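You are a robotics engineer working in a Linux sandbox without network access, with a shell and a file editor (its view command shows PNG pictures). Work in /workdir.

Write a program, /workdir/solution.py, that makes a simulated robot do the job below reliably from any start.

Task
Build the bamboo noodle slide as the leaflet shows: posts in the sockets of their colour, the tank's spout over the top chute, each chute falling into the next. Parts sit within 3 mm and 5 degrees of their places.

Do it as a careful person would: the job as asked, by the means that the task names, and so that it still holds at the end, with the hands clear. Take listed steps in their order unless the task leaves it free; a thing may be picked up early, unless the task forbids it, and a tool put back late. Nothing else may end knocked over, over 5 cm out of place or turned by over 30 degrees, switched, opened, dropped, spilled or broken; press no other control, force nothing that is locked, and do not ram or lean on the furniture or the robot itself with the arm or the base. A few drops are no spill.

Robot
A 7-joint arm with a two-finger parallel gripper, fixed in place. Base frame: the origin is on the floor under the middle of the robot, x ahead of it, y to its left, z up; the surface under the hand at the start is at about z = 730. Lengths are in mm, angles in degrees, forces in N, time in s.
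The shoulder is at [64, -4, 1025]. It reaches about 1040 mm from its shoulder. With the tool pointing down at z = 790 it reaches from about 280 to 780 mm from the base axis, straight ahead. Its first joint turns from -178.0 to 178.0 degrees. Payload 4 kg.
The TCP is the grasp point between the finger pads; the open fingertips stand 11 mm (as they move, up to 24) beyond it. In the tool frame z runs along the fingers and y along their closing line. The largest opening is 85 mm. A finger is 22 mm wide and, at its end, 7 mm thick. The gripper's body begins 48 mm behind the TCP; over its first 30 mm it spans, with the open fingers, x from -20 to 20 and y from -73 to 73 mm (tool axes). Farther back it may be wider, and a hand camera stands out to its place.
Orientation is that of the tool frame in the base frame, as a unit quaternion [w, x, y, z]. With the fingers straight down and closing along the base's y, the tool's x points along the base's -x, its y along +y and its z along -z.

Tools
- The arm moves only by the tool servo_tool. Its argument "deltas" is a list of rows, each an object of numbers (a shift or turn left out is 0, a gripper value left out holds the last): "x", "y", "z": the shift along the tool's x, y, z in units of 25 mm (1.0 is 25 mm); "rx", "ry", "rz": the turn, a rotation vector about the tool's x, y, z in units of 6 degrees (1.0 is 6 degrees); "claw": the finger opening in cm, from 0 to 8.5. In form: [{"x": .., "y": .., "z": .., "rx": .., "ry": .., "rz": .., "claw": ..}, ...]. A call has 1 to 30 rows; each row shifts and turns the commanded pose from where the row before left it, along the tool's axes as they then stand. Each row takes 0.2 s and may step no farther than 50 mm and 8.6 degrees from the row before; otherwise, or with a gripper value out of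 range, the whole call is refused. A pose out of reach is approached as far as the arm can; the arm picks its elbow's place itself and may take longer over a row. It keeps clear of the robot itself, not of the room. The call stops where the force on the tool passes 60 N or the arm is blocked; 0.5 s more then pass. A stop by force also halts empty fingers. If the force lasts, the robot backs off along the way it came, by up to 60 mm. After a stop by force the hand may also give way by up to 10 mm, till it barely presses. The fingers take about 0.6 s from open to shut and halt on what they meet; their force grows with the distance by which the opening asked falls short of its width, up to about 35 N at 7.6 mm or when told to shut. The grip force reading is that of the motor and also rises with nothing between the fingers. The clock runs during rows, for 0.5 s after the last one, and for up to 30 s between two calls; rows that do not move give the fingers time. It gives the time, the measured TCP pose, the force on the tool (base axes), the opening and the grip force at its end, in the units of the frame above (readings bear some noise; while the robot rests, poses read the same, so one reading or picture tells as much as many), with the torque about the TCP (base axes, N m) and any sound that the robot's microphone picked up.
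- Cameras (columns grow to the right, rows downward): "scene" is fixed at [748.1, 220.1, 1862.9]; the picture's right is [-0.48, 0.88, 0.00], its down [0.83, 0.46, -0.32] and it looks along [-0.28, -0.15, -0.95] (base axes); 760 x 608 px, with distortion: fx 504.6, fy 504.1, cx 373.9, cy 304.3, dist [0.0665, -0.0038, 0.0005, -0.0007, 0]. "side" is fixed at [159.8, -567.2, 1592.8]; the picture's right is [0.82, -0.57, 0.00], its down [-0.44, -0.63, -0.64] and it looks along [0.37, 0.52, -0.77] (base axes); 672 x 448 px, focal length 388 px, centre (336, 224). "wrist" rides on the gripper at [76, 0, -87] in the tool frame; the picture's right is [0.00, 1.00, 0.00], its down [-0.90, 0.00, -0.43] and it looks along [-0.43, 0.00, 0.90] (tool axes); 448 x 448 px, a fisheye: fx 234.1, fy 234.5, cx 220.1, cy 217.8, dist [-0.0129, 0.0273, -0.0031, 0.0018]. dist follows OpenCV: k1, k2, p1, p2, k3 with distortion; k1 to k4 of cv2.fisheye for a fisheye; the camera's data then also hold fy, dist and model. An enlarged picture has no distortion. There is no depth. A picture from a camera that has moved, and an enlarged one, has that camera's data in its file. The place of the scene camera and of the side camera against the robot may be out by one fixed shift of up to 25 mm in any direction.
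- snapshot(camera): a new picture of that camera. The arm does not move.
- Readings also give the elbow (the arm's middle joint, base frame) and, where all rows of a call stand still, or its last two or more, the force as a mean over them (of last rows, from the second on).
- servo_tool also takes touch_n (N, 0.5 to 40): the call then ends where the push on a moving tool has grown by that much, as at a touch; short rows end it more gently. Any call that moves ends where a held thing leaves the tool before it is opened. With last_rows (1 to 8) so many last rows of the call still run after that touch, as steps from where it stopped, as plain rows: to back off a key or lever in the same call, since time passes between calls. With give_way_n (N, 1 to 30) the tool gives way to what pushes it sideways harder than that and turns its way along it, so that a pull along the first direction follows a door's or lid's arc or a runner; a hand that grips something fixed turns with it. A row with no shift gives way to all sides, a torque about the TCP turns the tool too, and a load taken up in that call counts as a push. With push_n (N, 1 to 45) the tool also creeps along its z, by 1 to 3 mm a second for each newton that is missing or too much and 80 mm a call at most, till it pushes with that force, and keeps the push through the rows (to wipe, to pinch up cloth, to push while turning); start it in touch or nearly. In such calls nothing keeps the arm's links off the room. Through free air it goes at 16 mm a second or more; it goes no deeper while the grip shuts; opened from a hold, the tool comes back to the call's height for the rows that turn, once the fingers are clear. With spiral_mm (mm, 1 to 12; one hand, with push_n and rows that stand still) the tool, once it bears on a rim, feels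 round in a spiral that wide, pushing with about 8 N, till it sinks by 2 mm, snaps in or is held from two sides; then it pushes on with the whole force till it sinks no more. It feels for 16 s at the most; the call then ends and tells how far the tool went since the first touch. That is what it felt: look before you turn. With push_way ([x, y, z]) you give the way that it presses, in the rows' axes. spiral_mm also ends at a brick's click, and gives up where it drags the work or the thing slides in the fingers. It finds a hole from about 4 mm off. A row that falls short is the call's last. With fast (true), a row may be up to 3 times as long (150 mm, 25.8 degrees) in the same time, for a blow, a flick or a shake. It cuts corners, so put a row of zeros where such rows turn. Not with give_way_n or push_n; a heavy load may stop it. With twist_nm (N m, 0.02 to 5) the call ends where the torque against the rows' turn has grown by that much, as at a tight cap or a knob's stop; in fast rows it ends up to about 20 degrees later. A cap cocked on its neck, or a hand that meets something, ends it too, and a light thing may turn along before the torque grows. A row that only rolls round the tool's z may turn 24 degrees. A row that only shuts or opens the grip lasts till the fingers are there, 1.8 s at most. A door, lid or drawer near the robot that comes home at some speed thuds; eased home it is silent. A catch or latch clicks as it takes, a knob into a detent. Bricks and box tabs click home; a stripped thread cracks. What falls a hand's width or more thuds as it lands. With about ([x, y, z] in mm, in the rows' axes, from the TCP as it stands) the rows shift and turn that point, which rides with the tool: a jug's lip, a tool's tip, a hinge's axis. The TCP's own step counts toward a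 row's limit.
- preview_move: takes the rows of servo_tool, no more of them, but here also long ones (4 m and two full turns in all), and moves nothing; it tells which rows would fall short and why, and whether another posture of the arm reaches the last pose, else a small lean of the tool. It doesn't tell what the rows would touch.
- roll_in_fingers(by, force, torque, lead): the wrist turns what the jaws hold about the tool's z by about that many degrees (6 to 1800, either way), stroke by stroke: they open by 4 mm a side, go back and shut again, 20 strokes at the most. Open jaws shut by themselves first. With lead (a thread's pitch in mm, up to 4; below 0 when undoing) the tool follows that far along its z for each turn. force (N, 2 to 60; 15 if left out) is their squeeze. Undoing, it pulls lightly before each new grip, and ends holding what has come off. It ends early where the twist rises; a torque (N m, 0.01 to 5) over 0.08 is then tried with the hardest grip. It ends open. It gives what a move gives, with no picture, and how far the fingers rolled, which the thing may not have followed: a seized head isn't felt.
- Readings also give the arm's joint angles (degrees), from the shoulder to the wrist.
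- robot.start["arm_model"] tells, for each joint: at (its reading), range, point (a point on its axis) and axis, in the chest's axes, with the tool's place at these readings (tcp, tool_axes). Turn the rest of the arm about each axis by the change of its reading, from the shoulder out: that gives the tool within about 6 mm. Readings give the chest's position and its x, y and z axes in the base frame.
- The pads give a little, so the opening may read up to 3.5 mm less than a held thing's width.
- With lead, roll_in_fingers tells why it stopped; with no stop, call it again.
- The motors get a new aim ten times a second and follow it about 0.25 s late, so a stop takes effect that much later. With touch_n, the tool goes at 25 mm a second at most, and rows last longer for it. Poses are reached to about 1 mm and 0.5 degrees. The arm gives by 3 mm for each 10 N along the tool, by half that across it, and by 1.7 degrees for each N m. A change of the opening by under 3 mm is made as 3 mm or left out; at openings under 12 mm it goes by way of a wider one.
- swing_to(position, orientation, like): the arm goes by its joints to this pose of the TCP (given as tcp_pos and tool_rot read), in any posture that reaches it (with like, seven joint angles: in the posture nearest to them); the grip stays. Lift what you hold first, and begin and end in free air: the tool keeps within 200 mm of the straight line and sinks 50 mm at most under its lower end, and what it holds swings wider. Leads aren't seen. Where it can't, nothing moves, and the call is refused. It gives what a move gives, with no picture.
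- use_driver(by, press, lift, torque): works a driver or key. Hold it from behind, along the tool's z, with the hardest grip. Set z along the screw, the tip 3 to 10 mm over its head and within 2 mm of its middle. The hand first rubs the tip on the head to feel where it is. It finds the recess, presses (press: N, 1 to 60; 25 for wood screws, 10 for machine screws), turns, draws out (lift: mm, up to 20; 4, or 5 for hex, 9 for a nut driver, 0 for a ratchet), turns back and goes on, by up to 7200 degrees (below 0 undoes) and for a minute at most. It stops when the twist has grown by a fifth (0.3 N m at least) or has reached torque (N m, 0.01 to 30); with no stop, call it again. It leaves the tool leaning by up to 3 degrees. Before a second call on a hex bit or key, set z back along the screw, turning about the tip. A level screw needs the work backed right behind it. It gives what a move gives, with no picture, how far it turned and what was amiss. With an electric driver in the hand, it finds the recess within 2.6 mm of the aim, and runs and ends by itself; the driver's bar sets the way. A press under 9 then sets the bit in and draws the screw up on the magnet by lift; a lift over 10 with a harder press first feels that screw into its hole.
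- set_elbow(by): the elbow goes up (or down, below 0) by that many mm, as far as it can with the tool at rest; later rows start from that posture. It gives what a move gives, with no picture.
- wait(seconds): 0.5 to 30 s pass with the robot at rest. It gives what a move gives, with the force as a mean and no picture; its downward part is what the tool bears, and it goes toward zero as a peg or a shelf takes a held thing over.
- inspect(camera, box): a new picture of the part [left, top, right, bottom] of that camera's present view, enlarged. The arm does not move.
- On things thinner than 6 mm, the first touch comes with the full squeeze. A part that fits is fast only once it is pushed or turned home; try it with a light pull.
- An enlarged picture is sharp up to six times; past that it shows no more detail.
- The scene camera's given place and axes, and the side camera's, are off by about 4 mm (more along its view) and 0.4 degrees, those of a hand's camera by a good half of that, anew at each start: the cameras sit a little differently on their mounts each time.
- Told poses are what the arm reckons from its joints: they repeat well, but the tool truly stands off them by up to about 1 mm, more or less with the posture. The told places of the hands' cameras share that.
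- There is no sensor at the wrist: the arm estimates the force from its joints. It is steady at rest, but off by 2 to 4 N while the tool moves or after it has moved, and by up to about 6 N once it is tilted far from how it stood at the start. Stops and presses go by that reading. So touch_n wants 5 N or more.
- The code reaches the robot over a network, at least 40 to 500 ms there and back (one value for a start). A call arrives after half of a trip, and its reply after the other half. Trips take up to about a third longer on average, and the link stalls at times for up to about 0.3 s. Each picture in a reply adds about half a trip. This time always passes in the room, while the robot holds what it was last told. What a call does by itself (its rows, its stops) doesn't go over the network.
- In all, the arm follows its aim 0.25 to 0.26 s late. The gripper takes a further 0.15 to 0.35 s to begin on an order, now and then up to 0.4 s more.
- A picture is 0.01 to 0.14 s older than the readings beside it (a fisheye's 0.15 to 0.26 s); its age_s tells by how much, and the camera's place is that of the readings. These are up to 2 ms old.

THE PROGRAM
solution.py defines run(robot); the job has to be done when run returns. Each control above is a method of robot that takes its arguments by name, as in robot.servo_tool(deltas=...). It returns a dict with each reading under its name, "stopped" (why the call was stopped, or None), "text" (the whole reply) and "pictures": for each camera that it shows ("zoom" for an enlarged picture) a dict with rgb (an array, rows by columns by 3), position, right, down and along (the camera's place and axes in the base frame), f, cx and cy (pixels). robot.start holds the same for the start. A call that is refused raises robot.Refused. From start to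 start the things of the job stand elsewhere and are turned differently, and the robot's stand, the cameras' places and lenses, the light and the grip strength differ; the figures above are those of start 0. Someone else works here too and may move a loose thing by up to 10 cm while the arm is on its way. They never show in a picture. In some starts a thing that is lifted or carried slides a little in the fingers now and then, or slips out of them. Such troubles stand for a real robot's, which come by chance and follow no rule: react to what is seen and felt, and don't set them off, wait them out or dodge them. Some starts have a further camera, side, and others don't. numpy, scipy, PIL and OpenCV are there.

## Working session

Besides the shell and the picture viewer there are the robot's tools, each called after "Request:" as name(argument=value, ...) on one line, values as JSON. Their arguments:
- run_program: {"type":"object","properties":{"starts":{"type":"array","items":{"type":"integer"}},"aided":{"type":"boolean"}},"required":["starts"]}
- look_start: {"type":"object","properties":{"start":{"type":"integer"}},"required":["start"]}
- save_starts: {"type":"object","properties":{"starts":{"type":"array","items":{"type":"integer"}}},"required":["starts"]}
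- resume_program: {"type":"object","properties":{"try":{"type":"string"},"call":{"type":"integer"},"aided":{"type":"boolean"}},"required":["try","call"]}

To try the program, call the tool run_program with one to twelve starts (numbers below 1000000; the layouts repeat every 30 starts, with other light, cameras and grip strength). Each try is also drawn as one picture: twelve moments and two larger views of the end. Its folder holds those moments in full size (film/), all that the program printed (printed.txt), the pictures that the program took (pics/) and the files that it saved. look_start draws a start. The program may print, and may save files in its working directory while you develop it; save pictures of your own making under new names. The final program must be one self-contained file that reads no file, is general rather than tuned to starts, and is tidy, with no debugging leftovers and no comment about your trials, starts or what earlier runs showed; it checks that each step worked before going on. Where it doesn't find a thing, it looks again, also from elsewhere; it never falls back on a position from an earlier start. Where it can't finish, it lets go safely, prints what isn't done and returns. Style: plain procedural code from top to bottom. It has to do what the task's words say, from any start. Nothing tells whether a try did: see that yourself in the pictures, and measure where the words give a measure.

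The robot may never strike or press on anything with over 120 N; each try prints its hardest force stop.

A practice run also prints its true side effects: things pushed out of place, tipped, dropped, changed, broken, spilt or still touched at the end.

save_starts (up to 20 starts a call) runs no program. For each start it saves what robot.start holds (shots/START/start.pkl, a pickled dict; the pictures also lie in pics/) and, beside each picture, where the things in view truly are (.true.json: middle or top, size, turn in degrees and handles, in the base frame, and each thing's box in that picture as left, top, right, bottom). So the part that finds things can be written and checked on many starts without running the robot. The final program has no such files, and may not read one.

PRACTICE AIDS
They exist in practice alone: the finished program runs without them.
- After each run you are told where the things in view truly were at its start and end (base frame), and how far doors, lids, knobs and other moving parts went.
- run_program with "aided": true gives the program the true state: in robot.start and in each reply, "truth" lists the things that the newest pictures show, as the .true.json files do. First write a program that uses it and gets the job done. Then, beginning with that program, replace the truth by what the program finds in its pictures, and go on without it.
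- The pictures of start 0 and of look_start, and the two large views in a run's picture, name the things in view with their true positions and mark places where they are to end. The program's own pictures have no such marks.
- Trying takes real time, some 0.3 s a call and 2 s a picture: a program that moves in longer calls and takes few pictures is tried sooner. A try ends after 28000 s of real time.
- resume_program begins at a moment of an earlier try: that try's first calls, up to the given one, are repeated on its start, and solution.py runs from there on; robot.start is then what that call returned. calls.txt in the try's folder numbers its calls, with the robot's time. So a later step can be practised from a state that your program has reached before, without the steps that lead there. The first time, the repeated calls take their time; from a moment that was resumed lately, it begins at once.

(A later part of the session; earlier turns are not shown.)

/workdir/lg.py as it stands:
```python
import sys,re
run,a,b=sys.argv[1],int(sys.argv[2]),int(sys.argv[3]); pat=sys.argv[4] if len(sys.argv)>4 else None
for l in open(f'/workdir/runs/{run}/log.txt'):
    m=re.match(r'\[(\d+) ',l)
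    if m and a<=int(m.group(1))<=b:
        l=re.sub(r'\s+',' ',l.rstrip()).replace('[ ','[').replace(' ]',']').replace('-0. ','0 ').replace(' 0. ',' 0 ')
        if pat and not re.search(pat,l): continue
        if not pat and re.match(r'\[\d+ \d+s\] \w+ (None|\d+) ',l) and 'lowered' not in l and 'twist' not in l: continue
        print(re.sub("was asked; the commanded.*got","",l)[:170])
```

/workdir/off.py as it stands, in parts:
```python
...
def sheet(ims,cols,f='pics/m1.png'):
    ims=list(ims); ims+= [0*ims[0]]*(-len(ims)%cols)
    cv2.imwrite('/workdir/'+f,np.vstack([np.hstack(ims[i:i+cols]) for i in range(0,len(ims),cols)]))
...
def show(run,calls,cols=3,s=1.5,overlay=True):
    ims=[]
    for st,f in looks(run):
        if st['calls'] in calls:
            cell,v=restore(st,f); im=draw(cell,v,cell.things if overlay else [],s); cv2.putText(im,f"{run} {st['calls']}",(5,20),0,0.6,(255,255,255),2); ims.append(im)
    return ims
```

```bash
cd /workdir; python lg.py 020_start17 817 1290 "take|fit board|lowered|stop|misfit.*\]$|PRINT|fits yellow.* 7[45].\.|STEP" | grep -v "n[0-9][0-9][0-9][0-9]" | grep -v "misfit" | cut -c1-130 | head -70; cat > /tmp/v.py <<'E'
exec(open('/workdir/off.py').read())
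ims=show('020_start17',[772,774,786],s=1.3)
sheet([cv2.resize(i,(580,580)) for i in ims],3)
E
python /tmp/v.py
```

```text
[817 1440s] PRINT Looking again, since the yellow doesn't go in.
[832 1459s] lowered -0.03 off [-0.12 0.02 0.02 -0.03 -0.02 0.26] force [-0.9 -1.3 3.4] j3 0.4
[866 1504s] ==== STEP 7 yellow real 2220
[866 1504s] take yellow [362.53 446.81 730.] cost 0.4 tilt 0 joints [56. 45. 85. 0 50. 2.] goal [597.66 -145.23 750.01] w 30
[893 1561s] fit board 0.37 n170 d [0.35 1.43 0.07 0 0 -0.02] at [524.76 -17.76 730.08]
[897 1568s] stop servo_tool stopped in row 9: the force on the tool changed [0.8, -0.7, -0.6] [598.4, -142.7, 855.9]
[898 1575s] stop servo_tool stopped in row 3: it sank and bears again, or is [-0.8, -1.2, 0.5] [596.5, -137.8, 850.4]
[899 1576s] lowered 17.47 off [-2.36 -4.95 -17.49 0.73 -0.28 -0.15] force [-0.6 -1. 0.1] j3 0.7
[905 1587s] fit board 0.38 n180 d [0.24 1.39 0.11 0 0 0.04] at [524.65 -17.8 730.12]
[909 1595s] stop servo_tool stopped in row 9: the force on the tool changed [-0.1, -0.3, 0.4] [598.9, -142.7, 855.5]
[910 1602s] stop servo_tool stopped in row 3: it sank and bears again, or is [0.3, 0.4, 0.0] [599.2, -139.0, 850.0]
[911 1603s] lowered 17.14 off [1.06 -4.62 -17.11 0.28 0.15 0.11] force [0.5 0.4 -0.5] j3 1.3
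[917 1614s] fit board 0.37 n168 d [0.33 1.39 0.07 0 0 0.05] at [524.74 -17.81 730.08]
[921 1621s] stop servo_tool stopped in row 9: the force on the tool changed [0.8, 0.0, 1.2] [597.6, -143.0, 855.2]
[922 1628s] stop servo_tool stopped in row 3: it sank and bears again, or is [1.4, -0.4, -0.5] [595.1, -139.7, 849.7]
[923 1629s] lowered 17.05 off [-2.23 -2.64 -17.19 0.21 -0.11 -0.03] force [1.4 -0.5 -0.5] j3 1.5
[929 1639s] fit board 0.39 n160 d [0.48 1.48 0.1 0 0 0.08] at [524.89 -17.72 730.11]
[933 1647s] stop servo_tool stopped in row 10: the force on the tool changed [1.3, 0.5, 0.7] [597.8, -142.9, 855.1]
[934 1654s] stop servo_tool stopped in row 3: it sank and bears again, or is [0.0, -1.4, 0.2] [596.3, -137.6, 849.5]
[935 1655s] lowered 16.77 off [-0.47 -5.46 -16.88 0.09 -0.12 0.23] force [0.2 -1.4 -0.3] j3 1.8
[936 1656s] PRINT Looking again, since the yellow doesn't go in.
[943 1664s] fit board 0.60 n825 d [-0.75 1.96 0 0. 0 0.05] at [523.66 -17.24 730.01]
[951 1676s] lowered -0.02 off [0.52 0.3 0.07 0.08 0 -0.19] force [-0.2 0.9 8.1] j3 1.8
[985 1719s] ==== STEP 7 yellow real 2481
[985 1719s] take yellow [358.63 -300.7 730.] cost 0.4 tilt 0 joints [-45. 34. 109. 0 37. 0.] goal [597.78 -145.12 750.01] w 30
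[1010 1770s] fit board 0.41 n179 d [0.36 1.13 0.11 0 0 0.03] at [524.9 -17.95 730.13]
[1014 1778s] stop servo_tool stopped in row 9: the force on the tool changed [0.5, 0.3, 0.1] [598.2, -143.1, 856.4]
[1015 1785s] stop servo_tool stopped in row 3: it sank and bears again, or is [-0.2, -0.1, -0.1] [596.3, -138.2, 851.2]
[1016 1786s] lowered 17.68 off [-2.9 -4.78 -17.7 0.42 0.09 -0.27] force [0. -0.3 -0.5] j3 0.2
[1022 1797s] fit board 0.40 n180 d [0.22 1.1 0.2 0 0 0.07] at [524.76 -17.98 730.22]
[1026 1805s] stop servo_tool stopped in row 9: the force on the tool changed [0.4, -1.3, 0.2] [598.9, -142.3, 856.4]
[1027 1812s] stop servo_tool stopped in row 3: it sank and bears again, or is [0.2, -1.1, -0.7] [597.1, -137.8, 851.0]
[1028 1813s] lowered 17.37 off [-1.89 -5.38 -17.4 0.87 0.68 -0.03] force [0.4 -1.2 -0.9] j3 0.2
[1034 1825s] fit board 0.39 n177 d [0.33 1.38 0.14 0 0 0.05] at [524.87 -17.7 730.15]
[1038 1833s] stop servo_tool stopped in row 8: the force on the tool changed [0.6, -0.5, 0.3] [597.8, -142.6, 859.1]
[1039 1834s] lowered 25.68 off [0.64 0.06 -25.68 -0.03 0.07 0.] force [0.9 -0.7 0.] j3 0.9
[1045 1846s] fit board 0.39 n164 d [-0.01 1.3 0.14 0 0 0.12] at [524.53 -17.78 730.15]
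[1049 1854s] stop servo_tool stopped in row 9: the force on the tool changed [0.5, -1.5, 0.2] [597.8, -143.0, 858.7]
[1050 1855s] lowered 24.51 off [1.83 0.66 -24.44 -0.07 0.17 0.16] force [1.1 -1.2 -0.2] j3 1.1
[1051 1857s] PRINT Looking again, since the yellow doesn't go in.
[1058 1865s] fit board 0.57 n832 d [-0.88 1.76 0 0 0 0.07] at [523.67 -17.32 730.01]
[1066 1877s] lowered 0.19 off [0.99 -0.01 -0.13 -0.19 -0.04 -0.32] force [0.7 0.7 9.2] j3 2.2
[1100 1919s] ==== STEP 7 yellow real 2728
[1100 1919s] take yellow [359.07 -300.65 730.] cost 0.4 tilt 0 joints [-45. 34. 109. 0 37. 0.] goal [597.76 -145.37 750.01] w 30
[1125 1968s] fit board 0.42 n182 d [0.22 1.44 0.17 0 0 0.06] at [524.73 -17.9 730.18]
[1129 1976s] stop servo_tool stopped in row 9: the force on the tool changed [1.8, -0.2, -0.1] [598.0, -142.3, 856.0]
[1130 1983s] stop servo_tool stopped in row 3: it sank and bears again, or is [0.3, 0.0, -0.5] [596.1, -138.9, 850.7]
[1131 1984s] lowered 17.48 off [-2.67 -3.93 -17.51 0.94 0.1 -0.14] force [0.6 -0.4 -0.8] j3 0.0
[1137 1996s] fit board 0.44 n182 d [0.29 1.27 0.13 0 0 0.06] at [524.8 -18.07 730.15]
[1142 2006s] lowered -0.43 off [0.05 0.33 0.43 0 -0.05 -0.05] force [0.9 -1.2 2.9] j3 0.6
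[1146 2010s] fits yellow 0.45 n143 d [-0.19 0.21 -0.34 -0.11 0.18 -0.] at [597.73 -144.23 749.38]
[1146 2010s] ==== STEP 8 yellow real 2848
[1146 2010s] take yellow [478.87 -300.51 730.] cost 0.9 tilt 0 joints [-36. 42. 90. 0 47. 6.] goal [497.77 -143.97 750.01] w 30
[1151 2016s] fit board 0.52 n718 d [-0.53 1.91 0 0. 0 0.22] at [523.97 -17.42 730.01]
[1162 2030s] PRINT DROP yellow
[1169 2041s] PRINT Looking again, since the yellow has slipped out.
[1201 2079s] fits yellow 0.47 n512 d [0.19 0.11 -0.38 -0.48 -0.76 -0.] at [598.62 -145.65 749.64]
[1201 2079s] ==== STEP 8 yellow real 2942
[1201 2079s] take yellow [500.87 -298.81 745.] cost 18.9 tilt 15 joints [-26. 65. 51. 8. 77. 27.] goal [540. -300. 730.] w 30
[1205 2106s] fit board 0.60 n558 d [-0.29 1.76 0 0 0 0.47] at [524.27 -17.46 730.02]
[1222 2132s] fit board 0.67 n491 d [0.17 -1.4 0 0 0 0.14] at [524.73 -20.62 730.01]
[1230 2145s] lowered -0.02 off [0.25 -0.14 1.02 -0.01 0.36 -0.18] force [2.2 0.1 5.5] j3 -1.4
[1234 2150s] ==== STEP 8 yellow real 3015
[1234 2150s] take yellow [541.01 -299.44 730.] cost 0.9 tilt 0 joints [-32. 48. 78. 0 54. 2.] goal [497.72 -143.84 750.02] w 30
[1239 2162s] fit board 0.59 n852 d [-0.71 1.67 0 0 0 0.18] at [523.85 -17.54 730.01]
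[1260 2196s] fit board 0.57 n302 d [0.54 1.09 0.19 -0.01 0 -0.02] at [525.1 -18.13 730.2]
[1265 2206s] lowered -0.93 off [0.45 0.07 0.93 0.13 -0.21 -0.34] force [-0.4 0.1 3.2] j3 -0.4
[1269 2211s] fits yellow 0.43 n143 d [-0.09 -0.03 -0.02 -0.28 0.1 0.] at [498.19 -142.92 749.26]
[1269 2211s] ==== STEP 9 chute real 3084
[1269 2211s] take chute [515.46 267.42 729.99] cost 3.1 tilt 6 joints [25. 46. 94. -9. 38. 74.] goal [547.72 -144.57 845.02] w 46
```

View /workdir/pics/m1.png

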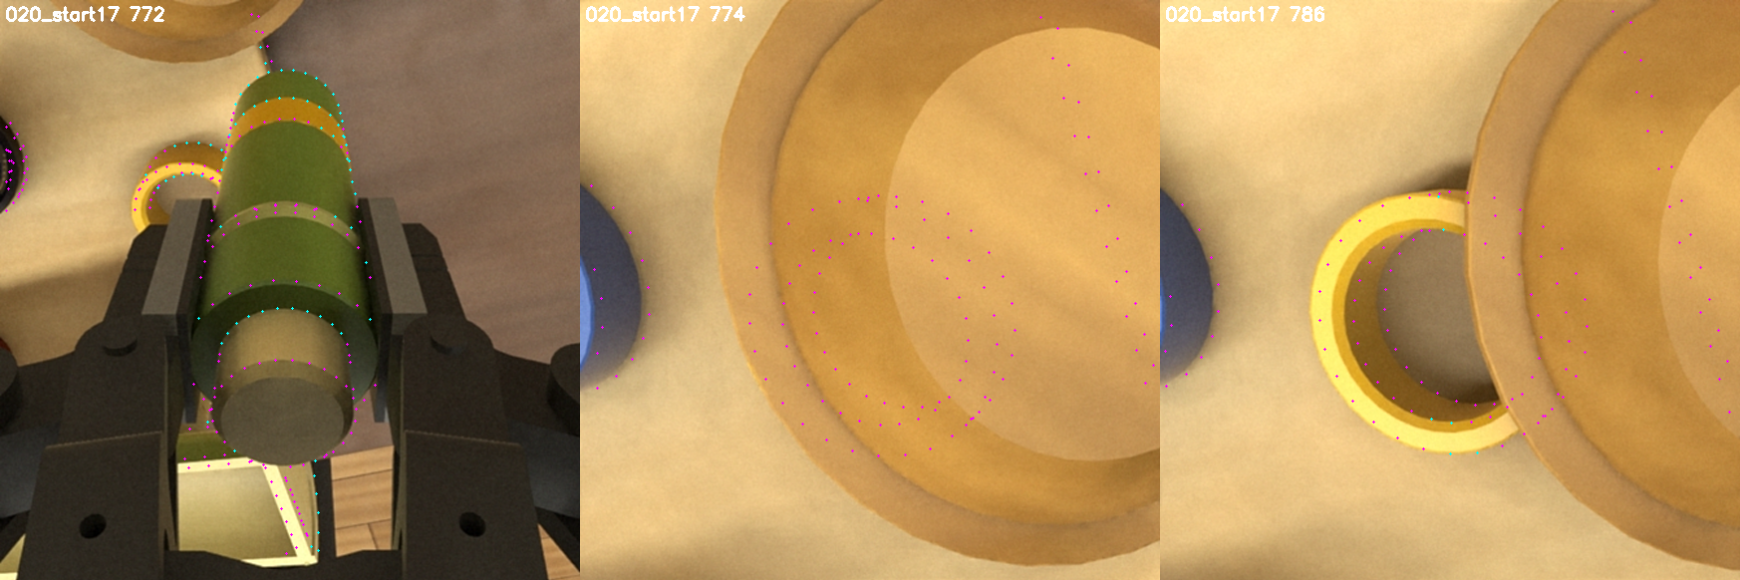

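```bash
cd /workdir; ls; wc -l src/*; cat mk.sh
```

```text
ba.py
ba2.py
base.py
e1.py
lg.py
m2.py
m3.py
m4.py
m5.py
m6.py
m7.py
meas.py
mk.sh
mock.py
mont.py
off.py
pics
runs
shots
solution.py
src
src_014
src_017
src_018
start0
sub.py
t_close.py
t_crop.py
t_f2.py
t_fallen.py
t_fit.py
t_flag.py
t_held.py
t_kin.py
t_leaf.py
t_leaf2.py
t_mask.py
t_mos.py
t_n.py
t_plan.py
t_prof.py
t_rec.py
t_search.py
t_sv.py
t_w.py
   64 src/a_head.py
  209 src/b_models.py
  109 src/c_arm.py
  164 src/d_vision.py
   30 src/dev_exp.py
   83 src/dev_hooks.py
   33 src/dev_sieve.py
   21 src/dev_survey.py
  123 src/e_search.py
  311 src/f_plan.py
  240 src/g_look.py
  240 src/h_task.py
 1627 total
#!/bin/bash
cd /workdir
python - "$@" <<'P'
import glob,sys
s=''.join(open(f).read() for f in sorted(glob.glob('src/[a-z]_*.py')))
s=s.rstrip('\n')+'\n'
for f in sys.argv[1:]: s+=open(f'src/dev_{f}.py').read()
open('solution.py','w').write(s)
compile(s,'solution.py','exec')
P
```

```bash
cd /workdir; cat src/a_head.py src/b_models.py src/c_arm.py
```

```text
"""Build the bamboo noodle slide.

Every part has a coloured surface model. The models are fitted to edges in the hand camera's
pictures, on the table, in the fingers and in place; they also serve to plan clear grasps and paths.
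Lengths are in mm, angles in degrees, and poses are 4 x 4 matrices in the base frame.
"""
from functools import lru_cache
from itertools import product
from types import SimpleNamespace

import cv2
import numpy as np
from numpy.linalg import inv, norm
from scipy.spatial import ConvexHull, cKDTree
from scipy.spatial.transform import Rotation

TABLE = 730.0


# ---------------------------------------------------------------- poses

def shift(x=0.0, y=0.0, z=0.0):
    pose = np.eye(4)
    pose[:3, 3] = x, y, z
    return pose


def turn(axis, degrees):
    i, j = {"x": (1, 2), "y": (2, 0), "z": (0, 1)}[axis]
    cos, sin = np.cos(np.radians(degrees)), np.sin(np.radians(degrees))
    pose = np.eye(4)
    pose[i, i], pose[i, j], pose[j, i], pose[j, j] = cos, -sin, sin, cos
    return pose


def from_vector(vector):
    """The pose of a shift and a rotation vector."""
    pose = shift(*vector[:3])
    pose[:3, :3] = cv2.Rodrigues(np.radians(np.asarray(vector[3:], float)))[0]
    return pose


def to_vector(pose):
    return np.r_[pose[:3, 3], Rotation.from_matrix(pose[:3, :3]).as_rotvec(degrees=True)]


def apply(pose, points):
    return points @ pose[:3, :3].T + pose[:3, 3]


def apart(first, second):
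    """The distance and the angle between two poses."""
    vector = to_vector(inv(first) @ second)
    return norm(vector[:3]), norm(vector[3:])


def unit(vectors):
    return vectors / (norm(vectors, axis=-1, keepdims=True) + 1e-9)


def angle(sine, cosine):
    return np.degrees(np.arctan2(sine, cosine))


# ---------------------------------------------------------------- models of the parts and the hand

COLOURS = {
    "table": (110, 80, 68), "wood": (238, 198, 132), "pale": (245, 220, 155), "green": (112, 142, 58),
    "red": (205, 70, 58), "yellow": (235, 178, 48), "blue": (72, 95, 170), "white": (232, 222, 202),
    "black": (52, 44, 42), "orange": (220, 155, 80), "lining": (190, 165, 105), "china": (190, 180, 165),
    "wicker": (150, 100, 35), "staves": (205, 155, 95), "hollow": (110, 95, 60),
}
# The posts by their colour: the height of the shoulder under the peg, and the sockets on the board.
POSTS = {"red": (45, [(102, -80), (2, -80)]), "yellow": (95, [(125, 75), (125, -25)]),
         "blue": (145, [(-35, 98), (65, 98)]), "white": (200, [(-127, 98)])}
CUP_RINGS, TUB_RING, FLAG_SOCKET = [(-45, 25), (40, 12)], (-79, -75), (-130, 15)
BOARD_TOP, PEG = 20, 12
CHUTE_RIM = shift(z=45.6) @ turn("y", 6)


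def lathe(profile, pose=np.eye(4), sectors=28, arc=360):
    """Faces turned from (radius, height, colour up to the next point), listed up the outside."""
    around = np.radians(np.linspace(0, arc, sectors + 1))
    rings = [apply(pose, np.c_[r * np.cos(around), r * np.sin(around), np.full(sectors + 1, z)])
             for r, z, *_ in profile]
    return [(np.array([low[k], low[k + 1], high[k + 1], high[k]]), point[2])
            for point, low, high in zip(profile, rings, rings[1:]) for k in range(sectors)]


def block(low, high, colour, pose=np.eye(4)):
    corners = apply(pose, np.array([[x, y, z] for x in (low[0], high[0]) for y in (low[1], high[1])
                                    for z in (low[2], high[2])], float))
    sides = [0, 1, 3, 2], [4, 6, 7, 5], [0, 4, 5, 1], [2, 3, 7, 6], [0, 2, 6, 4], [1, 5, 7, 3]
    return [(corners[side], colour) for side in sides]


def peg_hole(colour):
    return [(0, PEG, "black"), (10.3, PEG, "black"), (10.3, 1.5, colour), (11.8, 0, colour)]


def board_faces():
    faces = block((-164.1, -134, 0), (164.1, 134, BOARD_TOP), "wood")
    for colour, (_, sockets) in POSTS.items():
        wall = [(20.4, 0, colour), (20.4, 17.2, colour), (16.9, 17.2, colour), (15.4, 15.7, colour), (15.4, 0)]
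        for socket in sockets:
            faces += lathe(wall, shift(*socket, BOARD_TOP))
    for ring, radius in zip([*CUP_RINGS, TUB_RING], (25.7, 25.7, 52.6)):
        bead = [(radius + out, z, "black") for out, z in ((2.3, 0), (2.3, 3.3), (1, 4.7), (-1, 4.7), (-2.3, 3.3), (-2.3, 0))]
        faces += lathe(bead, shift(*ring, BOARD_TOP), 36)
    return faces + lathe([(11.8, 0, "black"), (11.8, 23.5, "black"), (6.7, 23.5, "black"), (6.7, 0)], shift(*FLAG_SOCKET, BOARD_TOP))


def post_faces(colour):
    shoulder = POSTS[colour][0]
    profile = [(0, 0, "green"), (13.5, 0, "green"), (15, 1.5, "green"), (15, 22.5, colour), (15, 35.2, "green")]
    for node in range(75, shoulder - 10, 75):
        profile += [(15, node - 1.2, "pale"), (16, node, "pale"), (15, node + 1.2, "green")]
    return lathe(profile + [(15, shoulder, "green"), (10, shoulder, "pale"), (10, shoulder + PEG - 1.5, "pale"),
                            (8.5, shoulder + PEG, "pale"), (0, shoulder + PEG)])


def chute_faces():
    """The open end lies toward +x, and the feet stand on z = 0."""
    along = CHUTE_RIM @ turn("y", 90) @ turn("z", -90)
    pipe = [(19.5, -100, "pale"), (23.2, -100, "green"), (23.2, 0, "green"), (23.2, 100, "pale"), (19.5, 100, "lining"),
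            (19.5, 0, "lining"), (19.5, -100)]
    end_wall = [(0, -99.5, "pale"), (19.5, -99.5, "pale"), (19.5, -95, "lining"), (0, -95)]
    faces = lathe(pipe, along, 14, 180) + lathe(end_wall, along, 14, 180)
    for low, high in ((-100, 19.5), (100, 23.2)), ((-100, -23.2), (100, -19.5)), ((-99.5, -19.5), (-95, 19.5)):
        faces += block((*low, -0.1), (*high, 0), "pale", CHUTE_RIM)[-1:]
    for x, height in (-50, 32), (50, 22):
        faces += lathe([*peg_hole("lining"), (17, 0, "lining"), (17, height)], shift(x), 20)
    return faces


def faces_of(kind):
    """The faces of a kind of thing, upright, with the middle of its underside at the origin."""
    if kind in POSTS:
        return post_faces(kind)
    if kind == "board":
        return board_faces()
    if kind == "chute":
        return chute_faces()
    if kind == "cup":
        return lathe([(0, 0, "blue"), (21.3, 0, "blue"), (27.8, 48, "blue"), (25, 48, "china"), (20, 5, "china"), (0, 5)])
    if kind == "tub":
        return lathe([(0, 0, "staves"), (49.7, 0, "staves"), (49.7, 41.5, "wood"), (45.3, 41.5, "staves"),
                      (45.3, 5, "staves"), (0, 5)], sectors=36)
    if kind == "sieve":
        return lathe([(0, 0, "orange"), (30, 0, "orange"), (44, 28, "orange"), (52, 28, "orange"), (52, 32, "orange"),
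                      (42, 32, "wicker"), (28, 2.5, "wicker"), (0, 2.5)], sectors=36)
    if kind == "tank":
        return lathe([*peg_hole("green"), (27, 0, "green"), (27, 14.3, "pale"), (27.7, 15.5, "pale"),
                      (27, 16.7, "green"), (27, 60, "green"), (23, 60, "hollow"), (23, 20, "hollow"), (0, 20)]
                     ) + lathe([(5, 0, "pale"), (5, 36, "pale"), (0, 36)], shift(25, 0, 27) @ turn("y", 93), 16)
    if kind == "lid":
        return lathe([(0, 0, "wood"), (22.4, 0, "wood"), (22.4, 7, "wood"), (27.9, 7, "wood"), (27.9, 12, "wood"),
                      (8.6, 12, "black"), (8.6, 28, "black"), (0, 28)])
    if kind == "flag":
        pole = [(0, 0, "pale"), (4.8, 0, "pale"), (6, 1.2, "pale"), (6, 160, "pale"), (0, 160)]
        return lathe(pole, sectors=16) + block((5, -1, 54), (40.3, 1, 155), "red")
    sheet = block((0, -210, 0), (1, 210, 312), "white", turn("y", 28.5))
    return sheet + block((2, -210, 0), (185, 210, 1), "china")  # the leaflet, leaning back over its foot


def features(rgb):
    """Brightness and two hues on a log scale, so that steps in them don't depend on the light."""
    mix = np.array([[0.2, 0.2, 0.2], [1, -1, 0], [0.4, 0.4, -0.8]], np.float32)
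    return np.log(np.asarray(rgb, np.float32) + 12) @ mix.T


def surface(faces):
    quads = np.array([quad for quad, _ in faces])
    normals = unit(np.cross(quads[:, 2] - quads[:, 0], quads[:, 3] - quads[:, 1]))
    return SimpleNamespace(quads=quads, normals=normals, colours=np.array([COLOURS[name] for _, name in faces], float))


@lru_cache(None)
def model(kind):
    """A surface with points along its edges, for the pictures, and points all over it, for clearance."""
    shape = surface(faces_of(kind))
    edges, cloud = {}, []
    for face, quad in enumerate(shape.quads):
        for ends in zip(quad.round(3), np.roll(quad, -1, 0).round(3)):
            edges.setdefault(tuple(sorted(map(tuple, ends))), []).append(face)
        a, b, c, d = quad
        across = np.linspace(0, 1, 2 + int(max(norm(b - a), norm(c - d)) / 9))[:, None, None]
        up = np.linspace(0, 1, 2 + int(norm(d - a) / 9))[:, None]
        cloud.append(((a + across * (b - a)) * (1 - up) + (d + across * (c - d)) * up).reshape(-1, 3))
    samples = []
    for ends, (first, *others) in edges.items():
        start, run = np.array(ends[0]), np.subtract(ends[1], ends[0])
        second = others[0] if others else first
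        crisp = (not others or shape.normals[first] @ shape.normals[second] < 0.85
                 or (shape.colours[first] != shape.colours[second]).any())
        count = int(np.ceil(norm(run) / 6))
        samples += [(start + run * (k + 0.5) / count, unit(run), (first, second), crisp) for k in range(count)]
    shape.points, shape.tangents, shape.sides, shape.crisp = map(np.array, zip(*samples))
    cloud = np.vstack(cloud)
    shape.cloud = cloud[np.unique((cloud / 3).round(), axis=0, return_index=True)[1]]
    shape.tree = cKDTree(shape.cloud)
    shape.low, shape.high = cloud.min(0), cloud.max(0)
    shape.middle, shape.radius = (shape.low + shape.high) / 2, norm(shape.high - shape.low) / 2
    return shape


def fingertip(gap):
    """How far the fingertips stand beyond the TCP."""
    return np.sqrt(57.5 ** 2 - (gap / 2 - 5.5) ** 2) - 33


def finger_faces(gap, tool):
    """The fingers and their links, as far as they hide things from the hand camera."""
    side, tip = gap / 2, fingertip(gap)
    faces = block((-20, -40, -95), (20, 40, -55), "black", tool)
    for half in tool, tool @ turn("z", 180):
        inner = half @ shift(0, 12.7, -78) @ turn("x", -angle(side - 5.5, tip + 33))
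        outer = half @ shift(0, side + 22, tip - 53) @ turn("x", 45 - side * 0.85)
        faces += block((-11, side + 0.8, tip - 38), (11, side + 9, tip), "black", half)
        faces += block((-8, side + 7, tip - 45), (8, side + 16, tip - 4), "black", half)
        faces += block((-19.5, -6, 0), (19.5, 9, 63), "black", inner) + block((-14, -8, -70), (14, 8, 8), "black", outer)
    return faces


def hand_boxes(gap):
    """The low and high corners of boxes round the hand, in the tool frame."""
    side, tip = gap / 2, fingertip(gap)
    finger = [((-11, side, tip - 38), (11, side + 7.5, tip)), ((-11, side + 7, tip - 38), (11, side + 13, tip - 6)),
              ((-14, side, tip - 45), (14, side + 20, tip - 30)), ((-19.5, side, tip - 62), (19.5, side + 31, tip - 42))]
    finger += [((x0, -y1, z0), (x1, -y0, z1)) for (x0, y0, z0), (x1, y1, z1) in finger]
    links = 63 + gap / 8.5
    return np.array(finger + [
        ((-19.5, -links, -95), (19.5, links, -48)), ((-32, -43, -110), (32, 43, -78)),
        ((-40, -28, -310), (40, 28, -95)), ((-28, -40, -310), (28, 40, -95)), ((-55, -18, -122), (-30, 18, -85)),
        ((30, -17, -125), (102, 17, -76)), ((30, -46, -170), (82, 46, -138))])


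# ---------------------------------------------------------------- the leaflet

def leaflet_steps():
    """The parts in the leaflet's order: kind, pose on the board, and the numbers of the steps they rest on."""
    listed = []

    def add(kind, pose, on=()):
        listed.append(SimpleNamespace(kind=kind, pose=shift(z=BOARD_TOP) @ pose, on=on))
        return len(listed) - 1

    for ring in CUP_RINGS:
        add("cup", shift(*ring))
    add("sieve", shift(*TUB_RING, 14), [add("tub", shift(*TUB_RING))])
    for colour in "red", "yellow", "blue":
        if colour == "blue":
            tank_post = add("white", shift(*POSTS["white"][1][0]))
        height, (high, low) = POSTS[colour][0], np.array(POSTS[colour][1])
        posts = [add(colour, shift(*socket)) for socket in (high, low)]
        add("chute", shift(*(high + low) / 2, height) @ turn("z", angle(*(low - high)[::-1])), posts)
    tank = shift(*POSTS["white"][1][0], POSTS["white"][0])
    add("lid", tank @ shift(z=53), [add("tank", tank, [tank_post])])
    add("flag", shift(*FLAG_SOCKET) @ turn("z", -90))
    return listed


STEPS = leaflet_steps()


def placed(cell, number):
    return next((part for part in cell.things if part.step == number), None)


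def open_steps(cell):
    return [number for number in range(len(STEPS)) if not placed(cell, number)]


# ---------------------------------------------------------------- the arm

SHOULDER = np.array([60.0, 0.0, 1024.8])
UPPER_ARM, FOREARM, HAND = 420.7, 314.3, 309.4
# Joints 1, 2 and 4 to 7; joint 3 stays at zero, with the elbow up.
JOINT_LOW = np.array([-120, -60, 14, -150, 12, -170])
JOINT_HIGH = np.array([120, 110, 141, 150, 113, 170])
DOWN = turn("y", 180)
CAMERA = shift(76, 0, -87) @ turn("y", -25.47) @ turn("z", 90)


def tool_at(joints):
    j1, j2, j4, j5, j6, j7 = joints
    return (shift(*SHOULDER) @ turn("z", j1) @ turn("y", j2) @ shift(z=UPPER_ARM) @ turn("y", j4)
            @ shift(z=FOREARM) @ turn("z", -j5) @ turn("y", j6) @ turn("z", 180 - j7) @ shift(z=HAND))


def joints_at(tool):
    """The joint angles for a tool pose, with the arm stretched where it is out of reach."""
    wrist = tool[:3, 3] - HAND * tool[:3, 2] - SHOULDER
    bend = np.arccos(np.clip((wrist @ wrist - UPPER_ARM ** 2 - FOREARM ** 2) / (2 * UPPER_ARM * FOREARM), -1, 1))
    j1, j4 = angle(wrist[1], wrist[0]), np.degrees(bend)
    j2 = angle(norm(wrist[:2]), wrist[2]) - angle(FOREARM * np.sin(bend), UPPER_ARM + FOREARM * np.cos(bend))
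    rest = (turn("z", j1) @ turn("y", j2 + j4)).T[:3, :3] @ tool[:3, :3]
    return np.array([j1, j2, j4, angle(-rest[1, 2], rest[0, 2]), angle(norm(rest[:2, 2]), rest[2, 2]),
                     angle(rest[2, 1], rest[2, 0])])


def joint_room(tool):
    """Degrees left to the nearest joint limit; below zero where the pose can't be had."""
    joints = joints_at(tool)
    return min((joints - JOINT_LOW).min(), (JOINT_HIGH - joints).min())


def note(cell, reply):
    """Keep the readings of a reply."""
    w, x, y, z = reply["tool_rot"]
    cell.tool = shift(*reply["tcp_pos"])
    cell.tool[:3, :3] = Rotation.from_quat([x, y, z, w]).as_matrix()
    cell.gap = reply["finger_gap"]
    cell.force = np.array(reply["force"], float)
    cell.elbow_turn = reply["joint angles"][2]
    return reply


def pause(cell, seconds=0.5):
    """Let the arm come to rest, and go on from where it stands."""
    note(cell, cell.robot.wait(seconds=seconds))
    cell.aim = cell.tool


def set_gap(cell, gap):
    note(cell, cell.robot.servo_tool(deltas=[{"claw": float(np.clip(gap, 0, 85)) / 10}]))


def straight(start, end):
    """A leg of a path: the tool pose as a function of the share done."""
    vector = to_vector(inv(start) @ end)
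    return lambda share: start @ from_vector(share * vector)


def by_joints(start, end):
    first, last = joints_at(start), joints_at(end)
    return lambda share: tool_at(first + share * (last - first))


def steps(leg, step):
    """Poses along a leg, at most a step apart, with half steps at the ends."""
    shares = np.linspace(0, 1, 13)
    poses = [leg(share) for share in shares]
    spans = [apart(a, b) for a, b in zip(poses, poses[1:])]
    done = np.cumsum([0] + [max(length / step, degrees / 7.5, 1e-6) for length, degrees in spans])
    marks = np.cumsum([0.5] + [1] * int(done[-1]) + [0.5])
    return [leg(share) for share in np.interp(marks / marks[-1] * done[-1], done, shares)]


def follow(cell, poses, **options):
    """Send the tool through the poses. Tells whether it got to the last without a stop."""
    for first in range(0, len(poses), 30):
        rows = []
        for pose in poses[first:first + 30]:
            row = to_vector(inv(cell.aim) @ pose) / [25, 25, 25, 6, 6, 6]
            rows.append(dict(zip(("x", "y", "z", "rx", "ry", "rz"), row.tolist())))
            cell.aim = pose
        if note(cell, cell.robot.servo_tool(deltas=rows, **options))["stopped"]:
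            cell.aim = cell.tool
            return False
    return True


def move(cell, pose, step=40, **options):
    return follow(cell, steps(straight(cell.aim, pose), step), **options)


def swing(cell, pose):
    """Go to a pose by the joints, which also brings the elbow upright. Tells whether it got there without a stop."""
    x, y, z, w = Rotation.from_matrix(pose[:3, :3]).as_quat().tolist()
    like = np.insert(joints_at(pose), 2, 0).tolist()
    stopped = note(cell, cell.robot.swing_to(position=pose[:3, 3].tolist(), orientation=[w, x, y, z], like=like))["stopped"]
    cell.aim = cell.tool if stopped else pose
    return not stopped


def looking_down(azimuth, radius, height):
    """The tool pose that holds the camera at this place round the shoulder, looking straight down."""
    camera = shift(*SHOULDER[:2], TABLE + height) @ turn("z", azimuth) @ shift(radius) @ turn("x", 180) @ turn("z", 90)
    return camera @ inv(CAMERA)
```

```bash
cd /workdir; cat src/d_vision.py src/e_search.py
```

```text
# ---------------------------------------------------------------- fitting the models to pictures

ON_TABLE = np.array([20, 20, 0.01, 0.001, 0.001, 20])  # how freely a thing at rest may shift and turn
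STEP = 1.5  # px to either side of an edge at which its colours are read


def thing(kind, pose):
    return SimpleNamespace(kind=kind, pose=pose, step=None, score=0.0, edges=0)


def middle(part):
    return apply(part.pose, model(part.kind).middle)


def as_view(picture, tool, gap):
    told = shift(*picture["position"])
    left, _, right = np.linalg.svd(np.c_[picture["right"], picture["down"], picture["along"]])
    told[:3, :3] = left @ right
    return SimpleNamespace(image=features(cv2.GaussianBlur(picture["rgb"].astype(np.float32), (0, 0), 0.6)),
                           told=told, f=picture["f"], centre=np.array([picture["cx"], picture["cy"]]) - 0.5,
                           fingers=surface(finger_faces(gap, tool)))


def project(view, local):
    return local[..., :2] / np.maximum(local[..., 2:], 1) * view.f + view.centre


def in_picture(view, pixels, margin=0):
    return ((pixels > margin) & (pixels < np.array(view.image.shape[1::-1]) - 1 - margin)).all(-1)


def sample(image, pixels):
    return cv2.remap(image, pixels.astype(np.float32), None, cv2.INTER_LINEAR, borderMode=cv2.BORDER_REPLICATE)


def cast(view, eye, shapes, pixels):
    """What the pixels should show, given (surface, pose) pairs: depth, colour and the pair's number."""
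    low, high = pixels.min(0), pixels.max(0)
    found = []
    for number, (shape, pose) in enumerate(shapes):
        local = inv(eye) @ pose
        quads, normals = apply(local, shape.quads), shape.normals @ local[:3, :3].T
        offsets, flat = (quads[:, 0] * normals).sum(1), project(view, quads)
        keep = (offsets < 0) & (quads[..., 2].min(1) > 5) & (flat.min(1) < high).all(1) & (flat.max(1) > low).all(1)
        light = 0.7 + 0.3 * shape.normals[keep] @ pose[2, :3]
        found.append((flat[keep], normals[keep], offsets[keep], shape.colours[keep] * light[:, None],
                      np.full(keep.sum(), number)))
    flat, normals, offsets, colours, numbers = map(np.concatenate, zip(*found))
    (left, top), (right, bottom), (u, v) = flat.min(1).T, flat.max(1).T, pixels.T[..., None]
    ray, face = np.nonzero((u >= left) & (u <= right) & (v >= top) & (v <= bottom))
    corners = flat[face] - pixels[ray, None]
    after = np.roll(corners, -1, 1)
    inside = (corners[..., 0] * after[..., 1] - corners[..., 1] * after[..., 0] < 1e-6).all(1)
    ray, face = ray[inside], face[inside]
    reach = offsets[face] / (((pixels[ray] - view.centre) / view.f * normals[face, :2]).sum(1) + normals[face, 2])
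    order = np.argsort(-reach)
    ray, face = ray[order], face[order]
    depth, colour, number = np.full(len(pixels), 1e4), np.tile(COLOURS["table"], (len(pixels), 1)), np.full(len(pixels), -1)
    depth[ray], colour[ray], number[ray] = reach[order], colours[face], numbers[face]
    return depth, colour, number


def outline(cell, part, view):
    """The part's edges that the view should show: points, normals in the picture and colour steps."""
    shape, eye = model(part.kind), view.told @ cell.mount
    local = inv(eye) @ part.pose
    points, normals = apply(local, shape.points), shape.normals @ local[:3, :3].T
    facing = (normals[shape.sides] * points[:, None]).sum(2) < 0
    keep = facing.any(1) & (shape.crisp | ~facing.all(1)) & (points[:, 2] > 20) & in_picture(view, project(view, points), 4)
    if keep.sum() < 4:
        return None
    points, pixels = points[keep], project(view, points[keep])
    run = unit(project(view, points + 0.1 * shape.tangents[keep] @ local[:3, :3].T) - pixels)
    across = np.c_[run[:, 1], -run[:, 0]]
    shapes, way = [(view.fingers, np.eye(4)), (shape, part.pose)], unit(middle(part) - eye[:3, 3])
    for other in cell.things:
        offset = middle(other) - eye[:3, 3]
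        if other is not part and norm(np.cross(offset, way)) < model(other.kind).radius + 1.5 * shape.radius:
            shapes.append((model(other.kind), other.pose))
    depth, colour, number = cast(view, eye, shapes, np.vstack([pixels + STEP * across, pixels - STEP * across, pixels]))
    depth, colour, number = depth.reshape(3, -1), features(colour).reshape(3, -1, 3), number.reshape(3, -1)
    change = colour[0] - colour[1]
    keep = (depth[2] > points[:, 2] - 2) & (number != 0).all(0) & (number[:2] == 1).any(0) & (norm(change, axis=1) > 0.1)
    if keep.sum() < 4:
        return None
    return SimpleNamespace(points=apply(eye, points[keep]), pixels=pixels[keep], across=across[keep], change=change[keep])


def match(view, edges, reach):
    """Look across each edge for its colour step: how many px off it lies, and how like it is."""
    offsets = np.arange(-np.ceil(reach) - STEP - 0.5, np.ceil(reach) + STEP + 0.6, 0.5)
    colours = sample(view.image, edges.pixels[:, None] + offsets[:, None] * edges.across[:, None])
    lag = int(4 * STEP)
    change, offsets = colours[:, lag:] - colours[:, :-lag], offsets[:-lag] + STEP
    size = norm(edges.change, axis=1)[:, None]
    response = (change * edges.change[:, None]).sum(2) / size
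    likeness = np.clip(response / (0.4 * size + 0.04), 0, 1) * np.clip(2.5 * response / (norm(change, axis=2) + 1e-6) - 1, 0, 1)
    before, here, after = response[:, :-2], response[:, 1:-1], response[:, 2:]
    likeness = likeness[:, 1:-1] * (here >= before) * (here > after)
    peak = offsets[1:-1] + 0.25 * np.clip((before - after) / np.minimum(before - 2 * here + after, -1e-6), -1, 1)
    best = np.arange(len(size)), np.argmax(likeness * (1 + here / size).clip(1, 2) * np.exp(-0.5 * (peak / reach) ** 2), 1)
    return peak[best], likeness[best]


def sensitivity(view, eye, points, across, frame):
    """How many px each edge point moves across its edge for shifts and turns in the frame."""
    local = apply(inv(eye), points)
    slope = np.c_[across, -(across * local[:, :2]).sum(1) / local[:, 2]] * view.f / local[:, 2:]
    slope = slope @ eye[:3, :3].T @ frame[:3, :3]
    return np.c_[slope, np.radians(np.cross(apply(inv(frame), points), slope))]


def fit(cell, part, views, spread=ON_TABLE, frame=None, doubt=6.0, mount_spread=np.full(6, 1e-4)):
    """Move the part's model onto its edges in the views, from up to about doubt mm off.

    The spreads say how freely the part, in the frame, and the camera on its mount may shift and
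    turn. The part's score becomes the share of its edges that are found where they should be.
    """
    if frame is None:
        frame = shift(*middle(part))
    stiffness, total = 1 / np.r_[spread, mount_spread] ** 2, np.zeros(12)
    for narrowing in (1, 0.6, 0.3, 0.1, 0):
        seen = []
        for view in views:
            edges, eye = outline(cell, part, view), view.told @ cell.mount
            if edges:
                scale = view.f / norm(edges.points - eye[:3, 3], axis=1).mean()
                reach = np.hypot(1.5, 0.5 * scale) + narrowing * doubt * scale
                slopes = [sensitivity(view, eye, edges.points, edges.across, axes) for axes in (frame, eye)]
                seen.append((*match(view, edges, reach), np.c_[slopes[0], -slopes[1]], np.full(len(edges.points), reach)))
        if not seen:
            part.score = part.edges = 0
            return 0
        offsets, likeness, slopes, reach = map(np.concatenate, zip(*seen))
        change = np.zeros(12)
        for softness in (0.8, 0.6, 0.4, 0.3, 0.3, 0.3):
            weights = likeness / (1 + ((offsets - slopes @ change) / (softness * reach)) ** 2) / reach ** 2
            change = np.linalg.solve(slopes.T * weights @ slopes + np.diag(stiffness),
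                                     slopes.T * weights @ offsets - stiffness * total)
        total += change
        part.pose = frame @ from_vector(change[:6]) @ inv(frame) @ part.pose
        cell.mount = cell.mount @ from_vector(change[6:])
    found = likeness * np.exp(-0.5 * ((offsets - slopes @ change) / (0.87 * reach)) ** 2)
    part.edges, part.score = len(found), found.sum() / (len(found) + 10)
    return part.score


def fit_from(cell, part, views, starts, pivot=np.eye(4)):
    """Fit from each of several poses, given with their spreads in a frame on the part.

    The first pose is the likeliest, so another has to be seen well and to beat it clearly.
    """
    fits = []
    for part.pose, spread in starts:
        for doubt in min(8, 2.5 * max(spread[:3])), 2:
            fit(cell, part, views, np.array(spread), part.pose @ pivot, doubt)
        if not fits or part.edges > 60 and part.score > 0.35:
            fits.append((part.score * part.edges / (part.edges + 30) - 0.1 * bool(fits), part.pose, part.score, part.edges))
        if fits[0][2] > 0.5 and max(apart(starts[0][0], fits[0][1])) < 3:
            break
    _, part.pose, part.score, part.edges = max(fits, key=lambda option: option[0])
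    return part.score


# ---------------------------------------------------------------- finding things on the table

GRID = 3.0
FOUND = 0.4  # the least score of a thing that is there
CORNER, FAR_CORNER = np.array([150.0, -800.0]), np.array([1050.0, 850.0])
ROUND = (*POSTS, "cup", "tub", "sieve", "lid")


def resting(kind, pose):
    """The pose, lowered or raised onto the table."""
    return shift(z=TABLE - apply(pose, model(kind).cloud)[:, 2].min()) @ pose


def rests(kind, fallen):
    """The ways in which a kind of thing may lie on the table."""
    if kind == "flag":
        return [turn("x", 90) @ turn("z", -8), turn("x", -90) @ turn("z", 8)]
    others = {"cup": [turn("y", 82.3), DOWN], "tank": [turn("y", 90) @ turn("z", roll) for roll in range(70, 300, 31)] + [DOWN],
              "chute": [turn("x", roll) @ turn("y", -6) for roll in (82.8, -82.8, 180)], **dict.fromkeys(POSTS, [turn("y", 90)])}
    return [np.eye(4)] + others.get(kind, []) * fallen


def mosaic(cell, views, height):
    """The views laid together on a level plane, on which things of that height come out sharp."""
    x, y = np.meshgrid(*[np.arange(low, high, GRID, np.float32) for low, high in zip(CORNER, FAR_CORNER)])
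    points = np.dstack([x, y, np.full_like(x, TABLE + height)])
    total, weights = features(COLOURS["table"]), 1
    for view in views:
        to_eye = inv(view.told @ cell.mount).astype(np.float32)
        free = np.pad(np.ones(np.array(view.image.shape[:2]) - 2, np.uint8), 1)
        for quad in project(view, apply(to_eye, view.fingers.quads)):
            cv2.fillConvexPoly(free, quad.astype(np.int32), 0)
        pixels = project(view, apply(to_eye, points))
        weight = sample(cv2.distanceTransform(free, cv2.DIST_L2, 3), pixels)[..., None] ** 2
        total, weights = total + weight * sample(view.image, pixels), weights + weight
    return total / weights


def top_view(kind, pose):
    """A picture of the thing from above, its outline with a rim of table, and the height that shows most."""
    shape, half = model(kind), int(model(kind).radius / GRID) + 3
    view = SimpleNamespace(f=4000 / GRID, centre=np.zeros(2))
    eye = shift(z=TABLE + 4000) @ turn("x", 180)
    u, v = np.meshgrid(*[np.arange(-half, half + 1.0)] * 2)
    depth, colour, number = cast(view, eye, [(shape, pose)], np.c_[u.ravel(), -v.ravel()])
    picture = cv2.GaussianBlur(features(colour).reshape(*u.shape, 3), (0, 0), 0.7)
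    mask = cv2.dilate((number == 0).reshape(u.shape).astype(np.float32), np.ones((5, 5)))
    return picture, mask, 4000 - np.percentile(depth[number == 0], 30)


def agreement(ground, picture, mask, yaw):
    """For each place on the ground, how well the picture fits there when turned by the yaw."""
    spin = cv2.getRotationMatrix2D((len(mask) // 2,) * 2, -float(yaw), 1)
    pattern, weight = cv2.warpAffine(picture, spin, mask.shape), cv2.warpAffine(mask, spin, mask.shape)
    weight /= weight.sum()
    pattern -= np.tensordot(weight, pattern)
    shared = sum(cv2.filter2D(ground[..., k], -1, pattern[..., k] * weight) for k in range(3))
    variety = cv2.filter2D((ground ** 2).sum(2), -1, weight) - (cv2.filter2D(ground, -1, weight) ** 2).sum(2)
    return 2 * shared / (np.tensordot(weight, pattern ** 2).sum() + variety)


def guesses(cell, kind, rest, level, views, count):
    """Things of a kind at the free places, at a level over the table, where its top view fits the views best."""
    pose = shift(z=level) @ resting(kind, shift(*-apply(rest, model(kind).middle)) @ rest)
    picture, mask, height = top_view(kind, pose)
    ground = mosaic(cell, views, 0 if kind == "leaflet" else height)
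    yaws, flips = np.arange(0, 360, 15 if len(mask) < 50 else 7.5), (0, 180)
    if kind == "leaflet":
        yaws, flips = np.arange(-45, 46, 3), (0,)  # it faces the robot, and only its front edge lies on the table
        mask[:, np.argmax(mask.any(0)) + 7:] = 0
        mask = cv2.dilate(mask, np.ones((13, 7)))
    elif kind in ROUND and abs(rest[2, 2]) > 0.99:
        yaws = flips = (0,)
    scores = [agreement(ground, picture, mask, yaw) for yaw in yaws]
    if kind in POSTS and rest[2, 2] > 0.99:  # under its top, a post is green at every height
        picture, mask, _ = top_view(kind, resting(kind, DOWN))
        scores[0] += np.mean([agreement(mosaic(cell, views, z), picture, mask, 0)
                              for z in np.linspace(5, POSTS[kind][0] - 20, 4)], 0) * height / 80
    best, which = np.max(scores, 0), np.argmax(scores, 0)
    rows, columns = np.nonzero(best == cv2.dilate(best, np.ones((11, 11))))
    options = []
    for k in np.argsort(-best[rows, columns]):
        place = shift(*CORNER + GRID * np.array([columns[k], rows[k]])) @ turn("z", yaws[which[rows[k], columns[k]]])
        if beyond_table(cell, place[None, :2, 3]) < 120 and not crowded(cell, thing(kind, place @ pose)):
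            options += [thing(kind, place @ turn("z", flip) @ pose) for flip in flips]
        if len(options) >= count * len(flips):
            break
    return options


def beyond_table(cell, points):
    """How far the points lie outside the part of the table that is known."""
    return 0 if cell.table is None else (points @ cell.table[:, :2].T + cell.table[:, 2]).max()


def crowded(cell, part):
    """Whether much of the part would lie on the surface of a thing that is known already."""
    points = apply(part.pose, model(part.kind).cloud[::5])
    points = points[points[:, 2] > points[:, 2].min() + 8]
    return any((model(other.kind).tree.query(apply(inv(other.pose), points), distance_upper_bound=6)[0] < 6).mean() > 0.15
               for other in cell.things)


def search(cell, kinds, views, spare=3, fallen=False, level=0):
    """Add the things of these kinds that the views show to the cell. Gives the kinds not found.

    With a level, they are looked for that far over the table, where they may lie askew on other things.
    """
    options = [option for kind in dict.fromkeys(kinds) for rest in rests(kind, fallen)
               for option in guesses(cell, kind, rest, level, views, kinds.count(kind) + spare)]
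    missing = list(kinds)
    for least in (0.6, 0.5, FOUND):  # the plain ones first, since they may hide some of the others
        for option in options:
            fit(cell, option, views, np.full(6, 10) if level else ON_TABLE, doubt=6 + model(option.kind).radius / 12)
        options.sort(key=lambda option: -option.score * option.edges / (option.edges + model(option.kind).radius))
        for option in options:
            if option.kind in missing and option.score > least and option.edges > 80 and not crowded(cell, option):
                cell.things.append(option)
                missing.remove(option.kind)
        options = [option for option in options if option.kind in missing and option.score > 0.2 and not crowded(cell, option)]
    return missing
```

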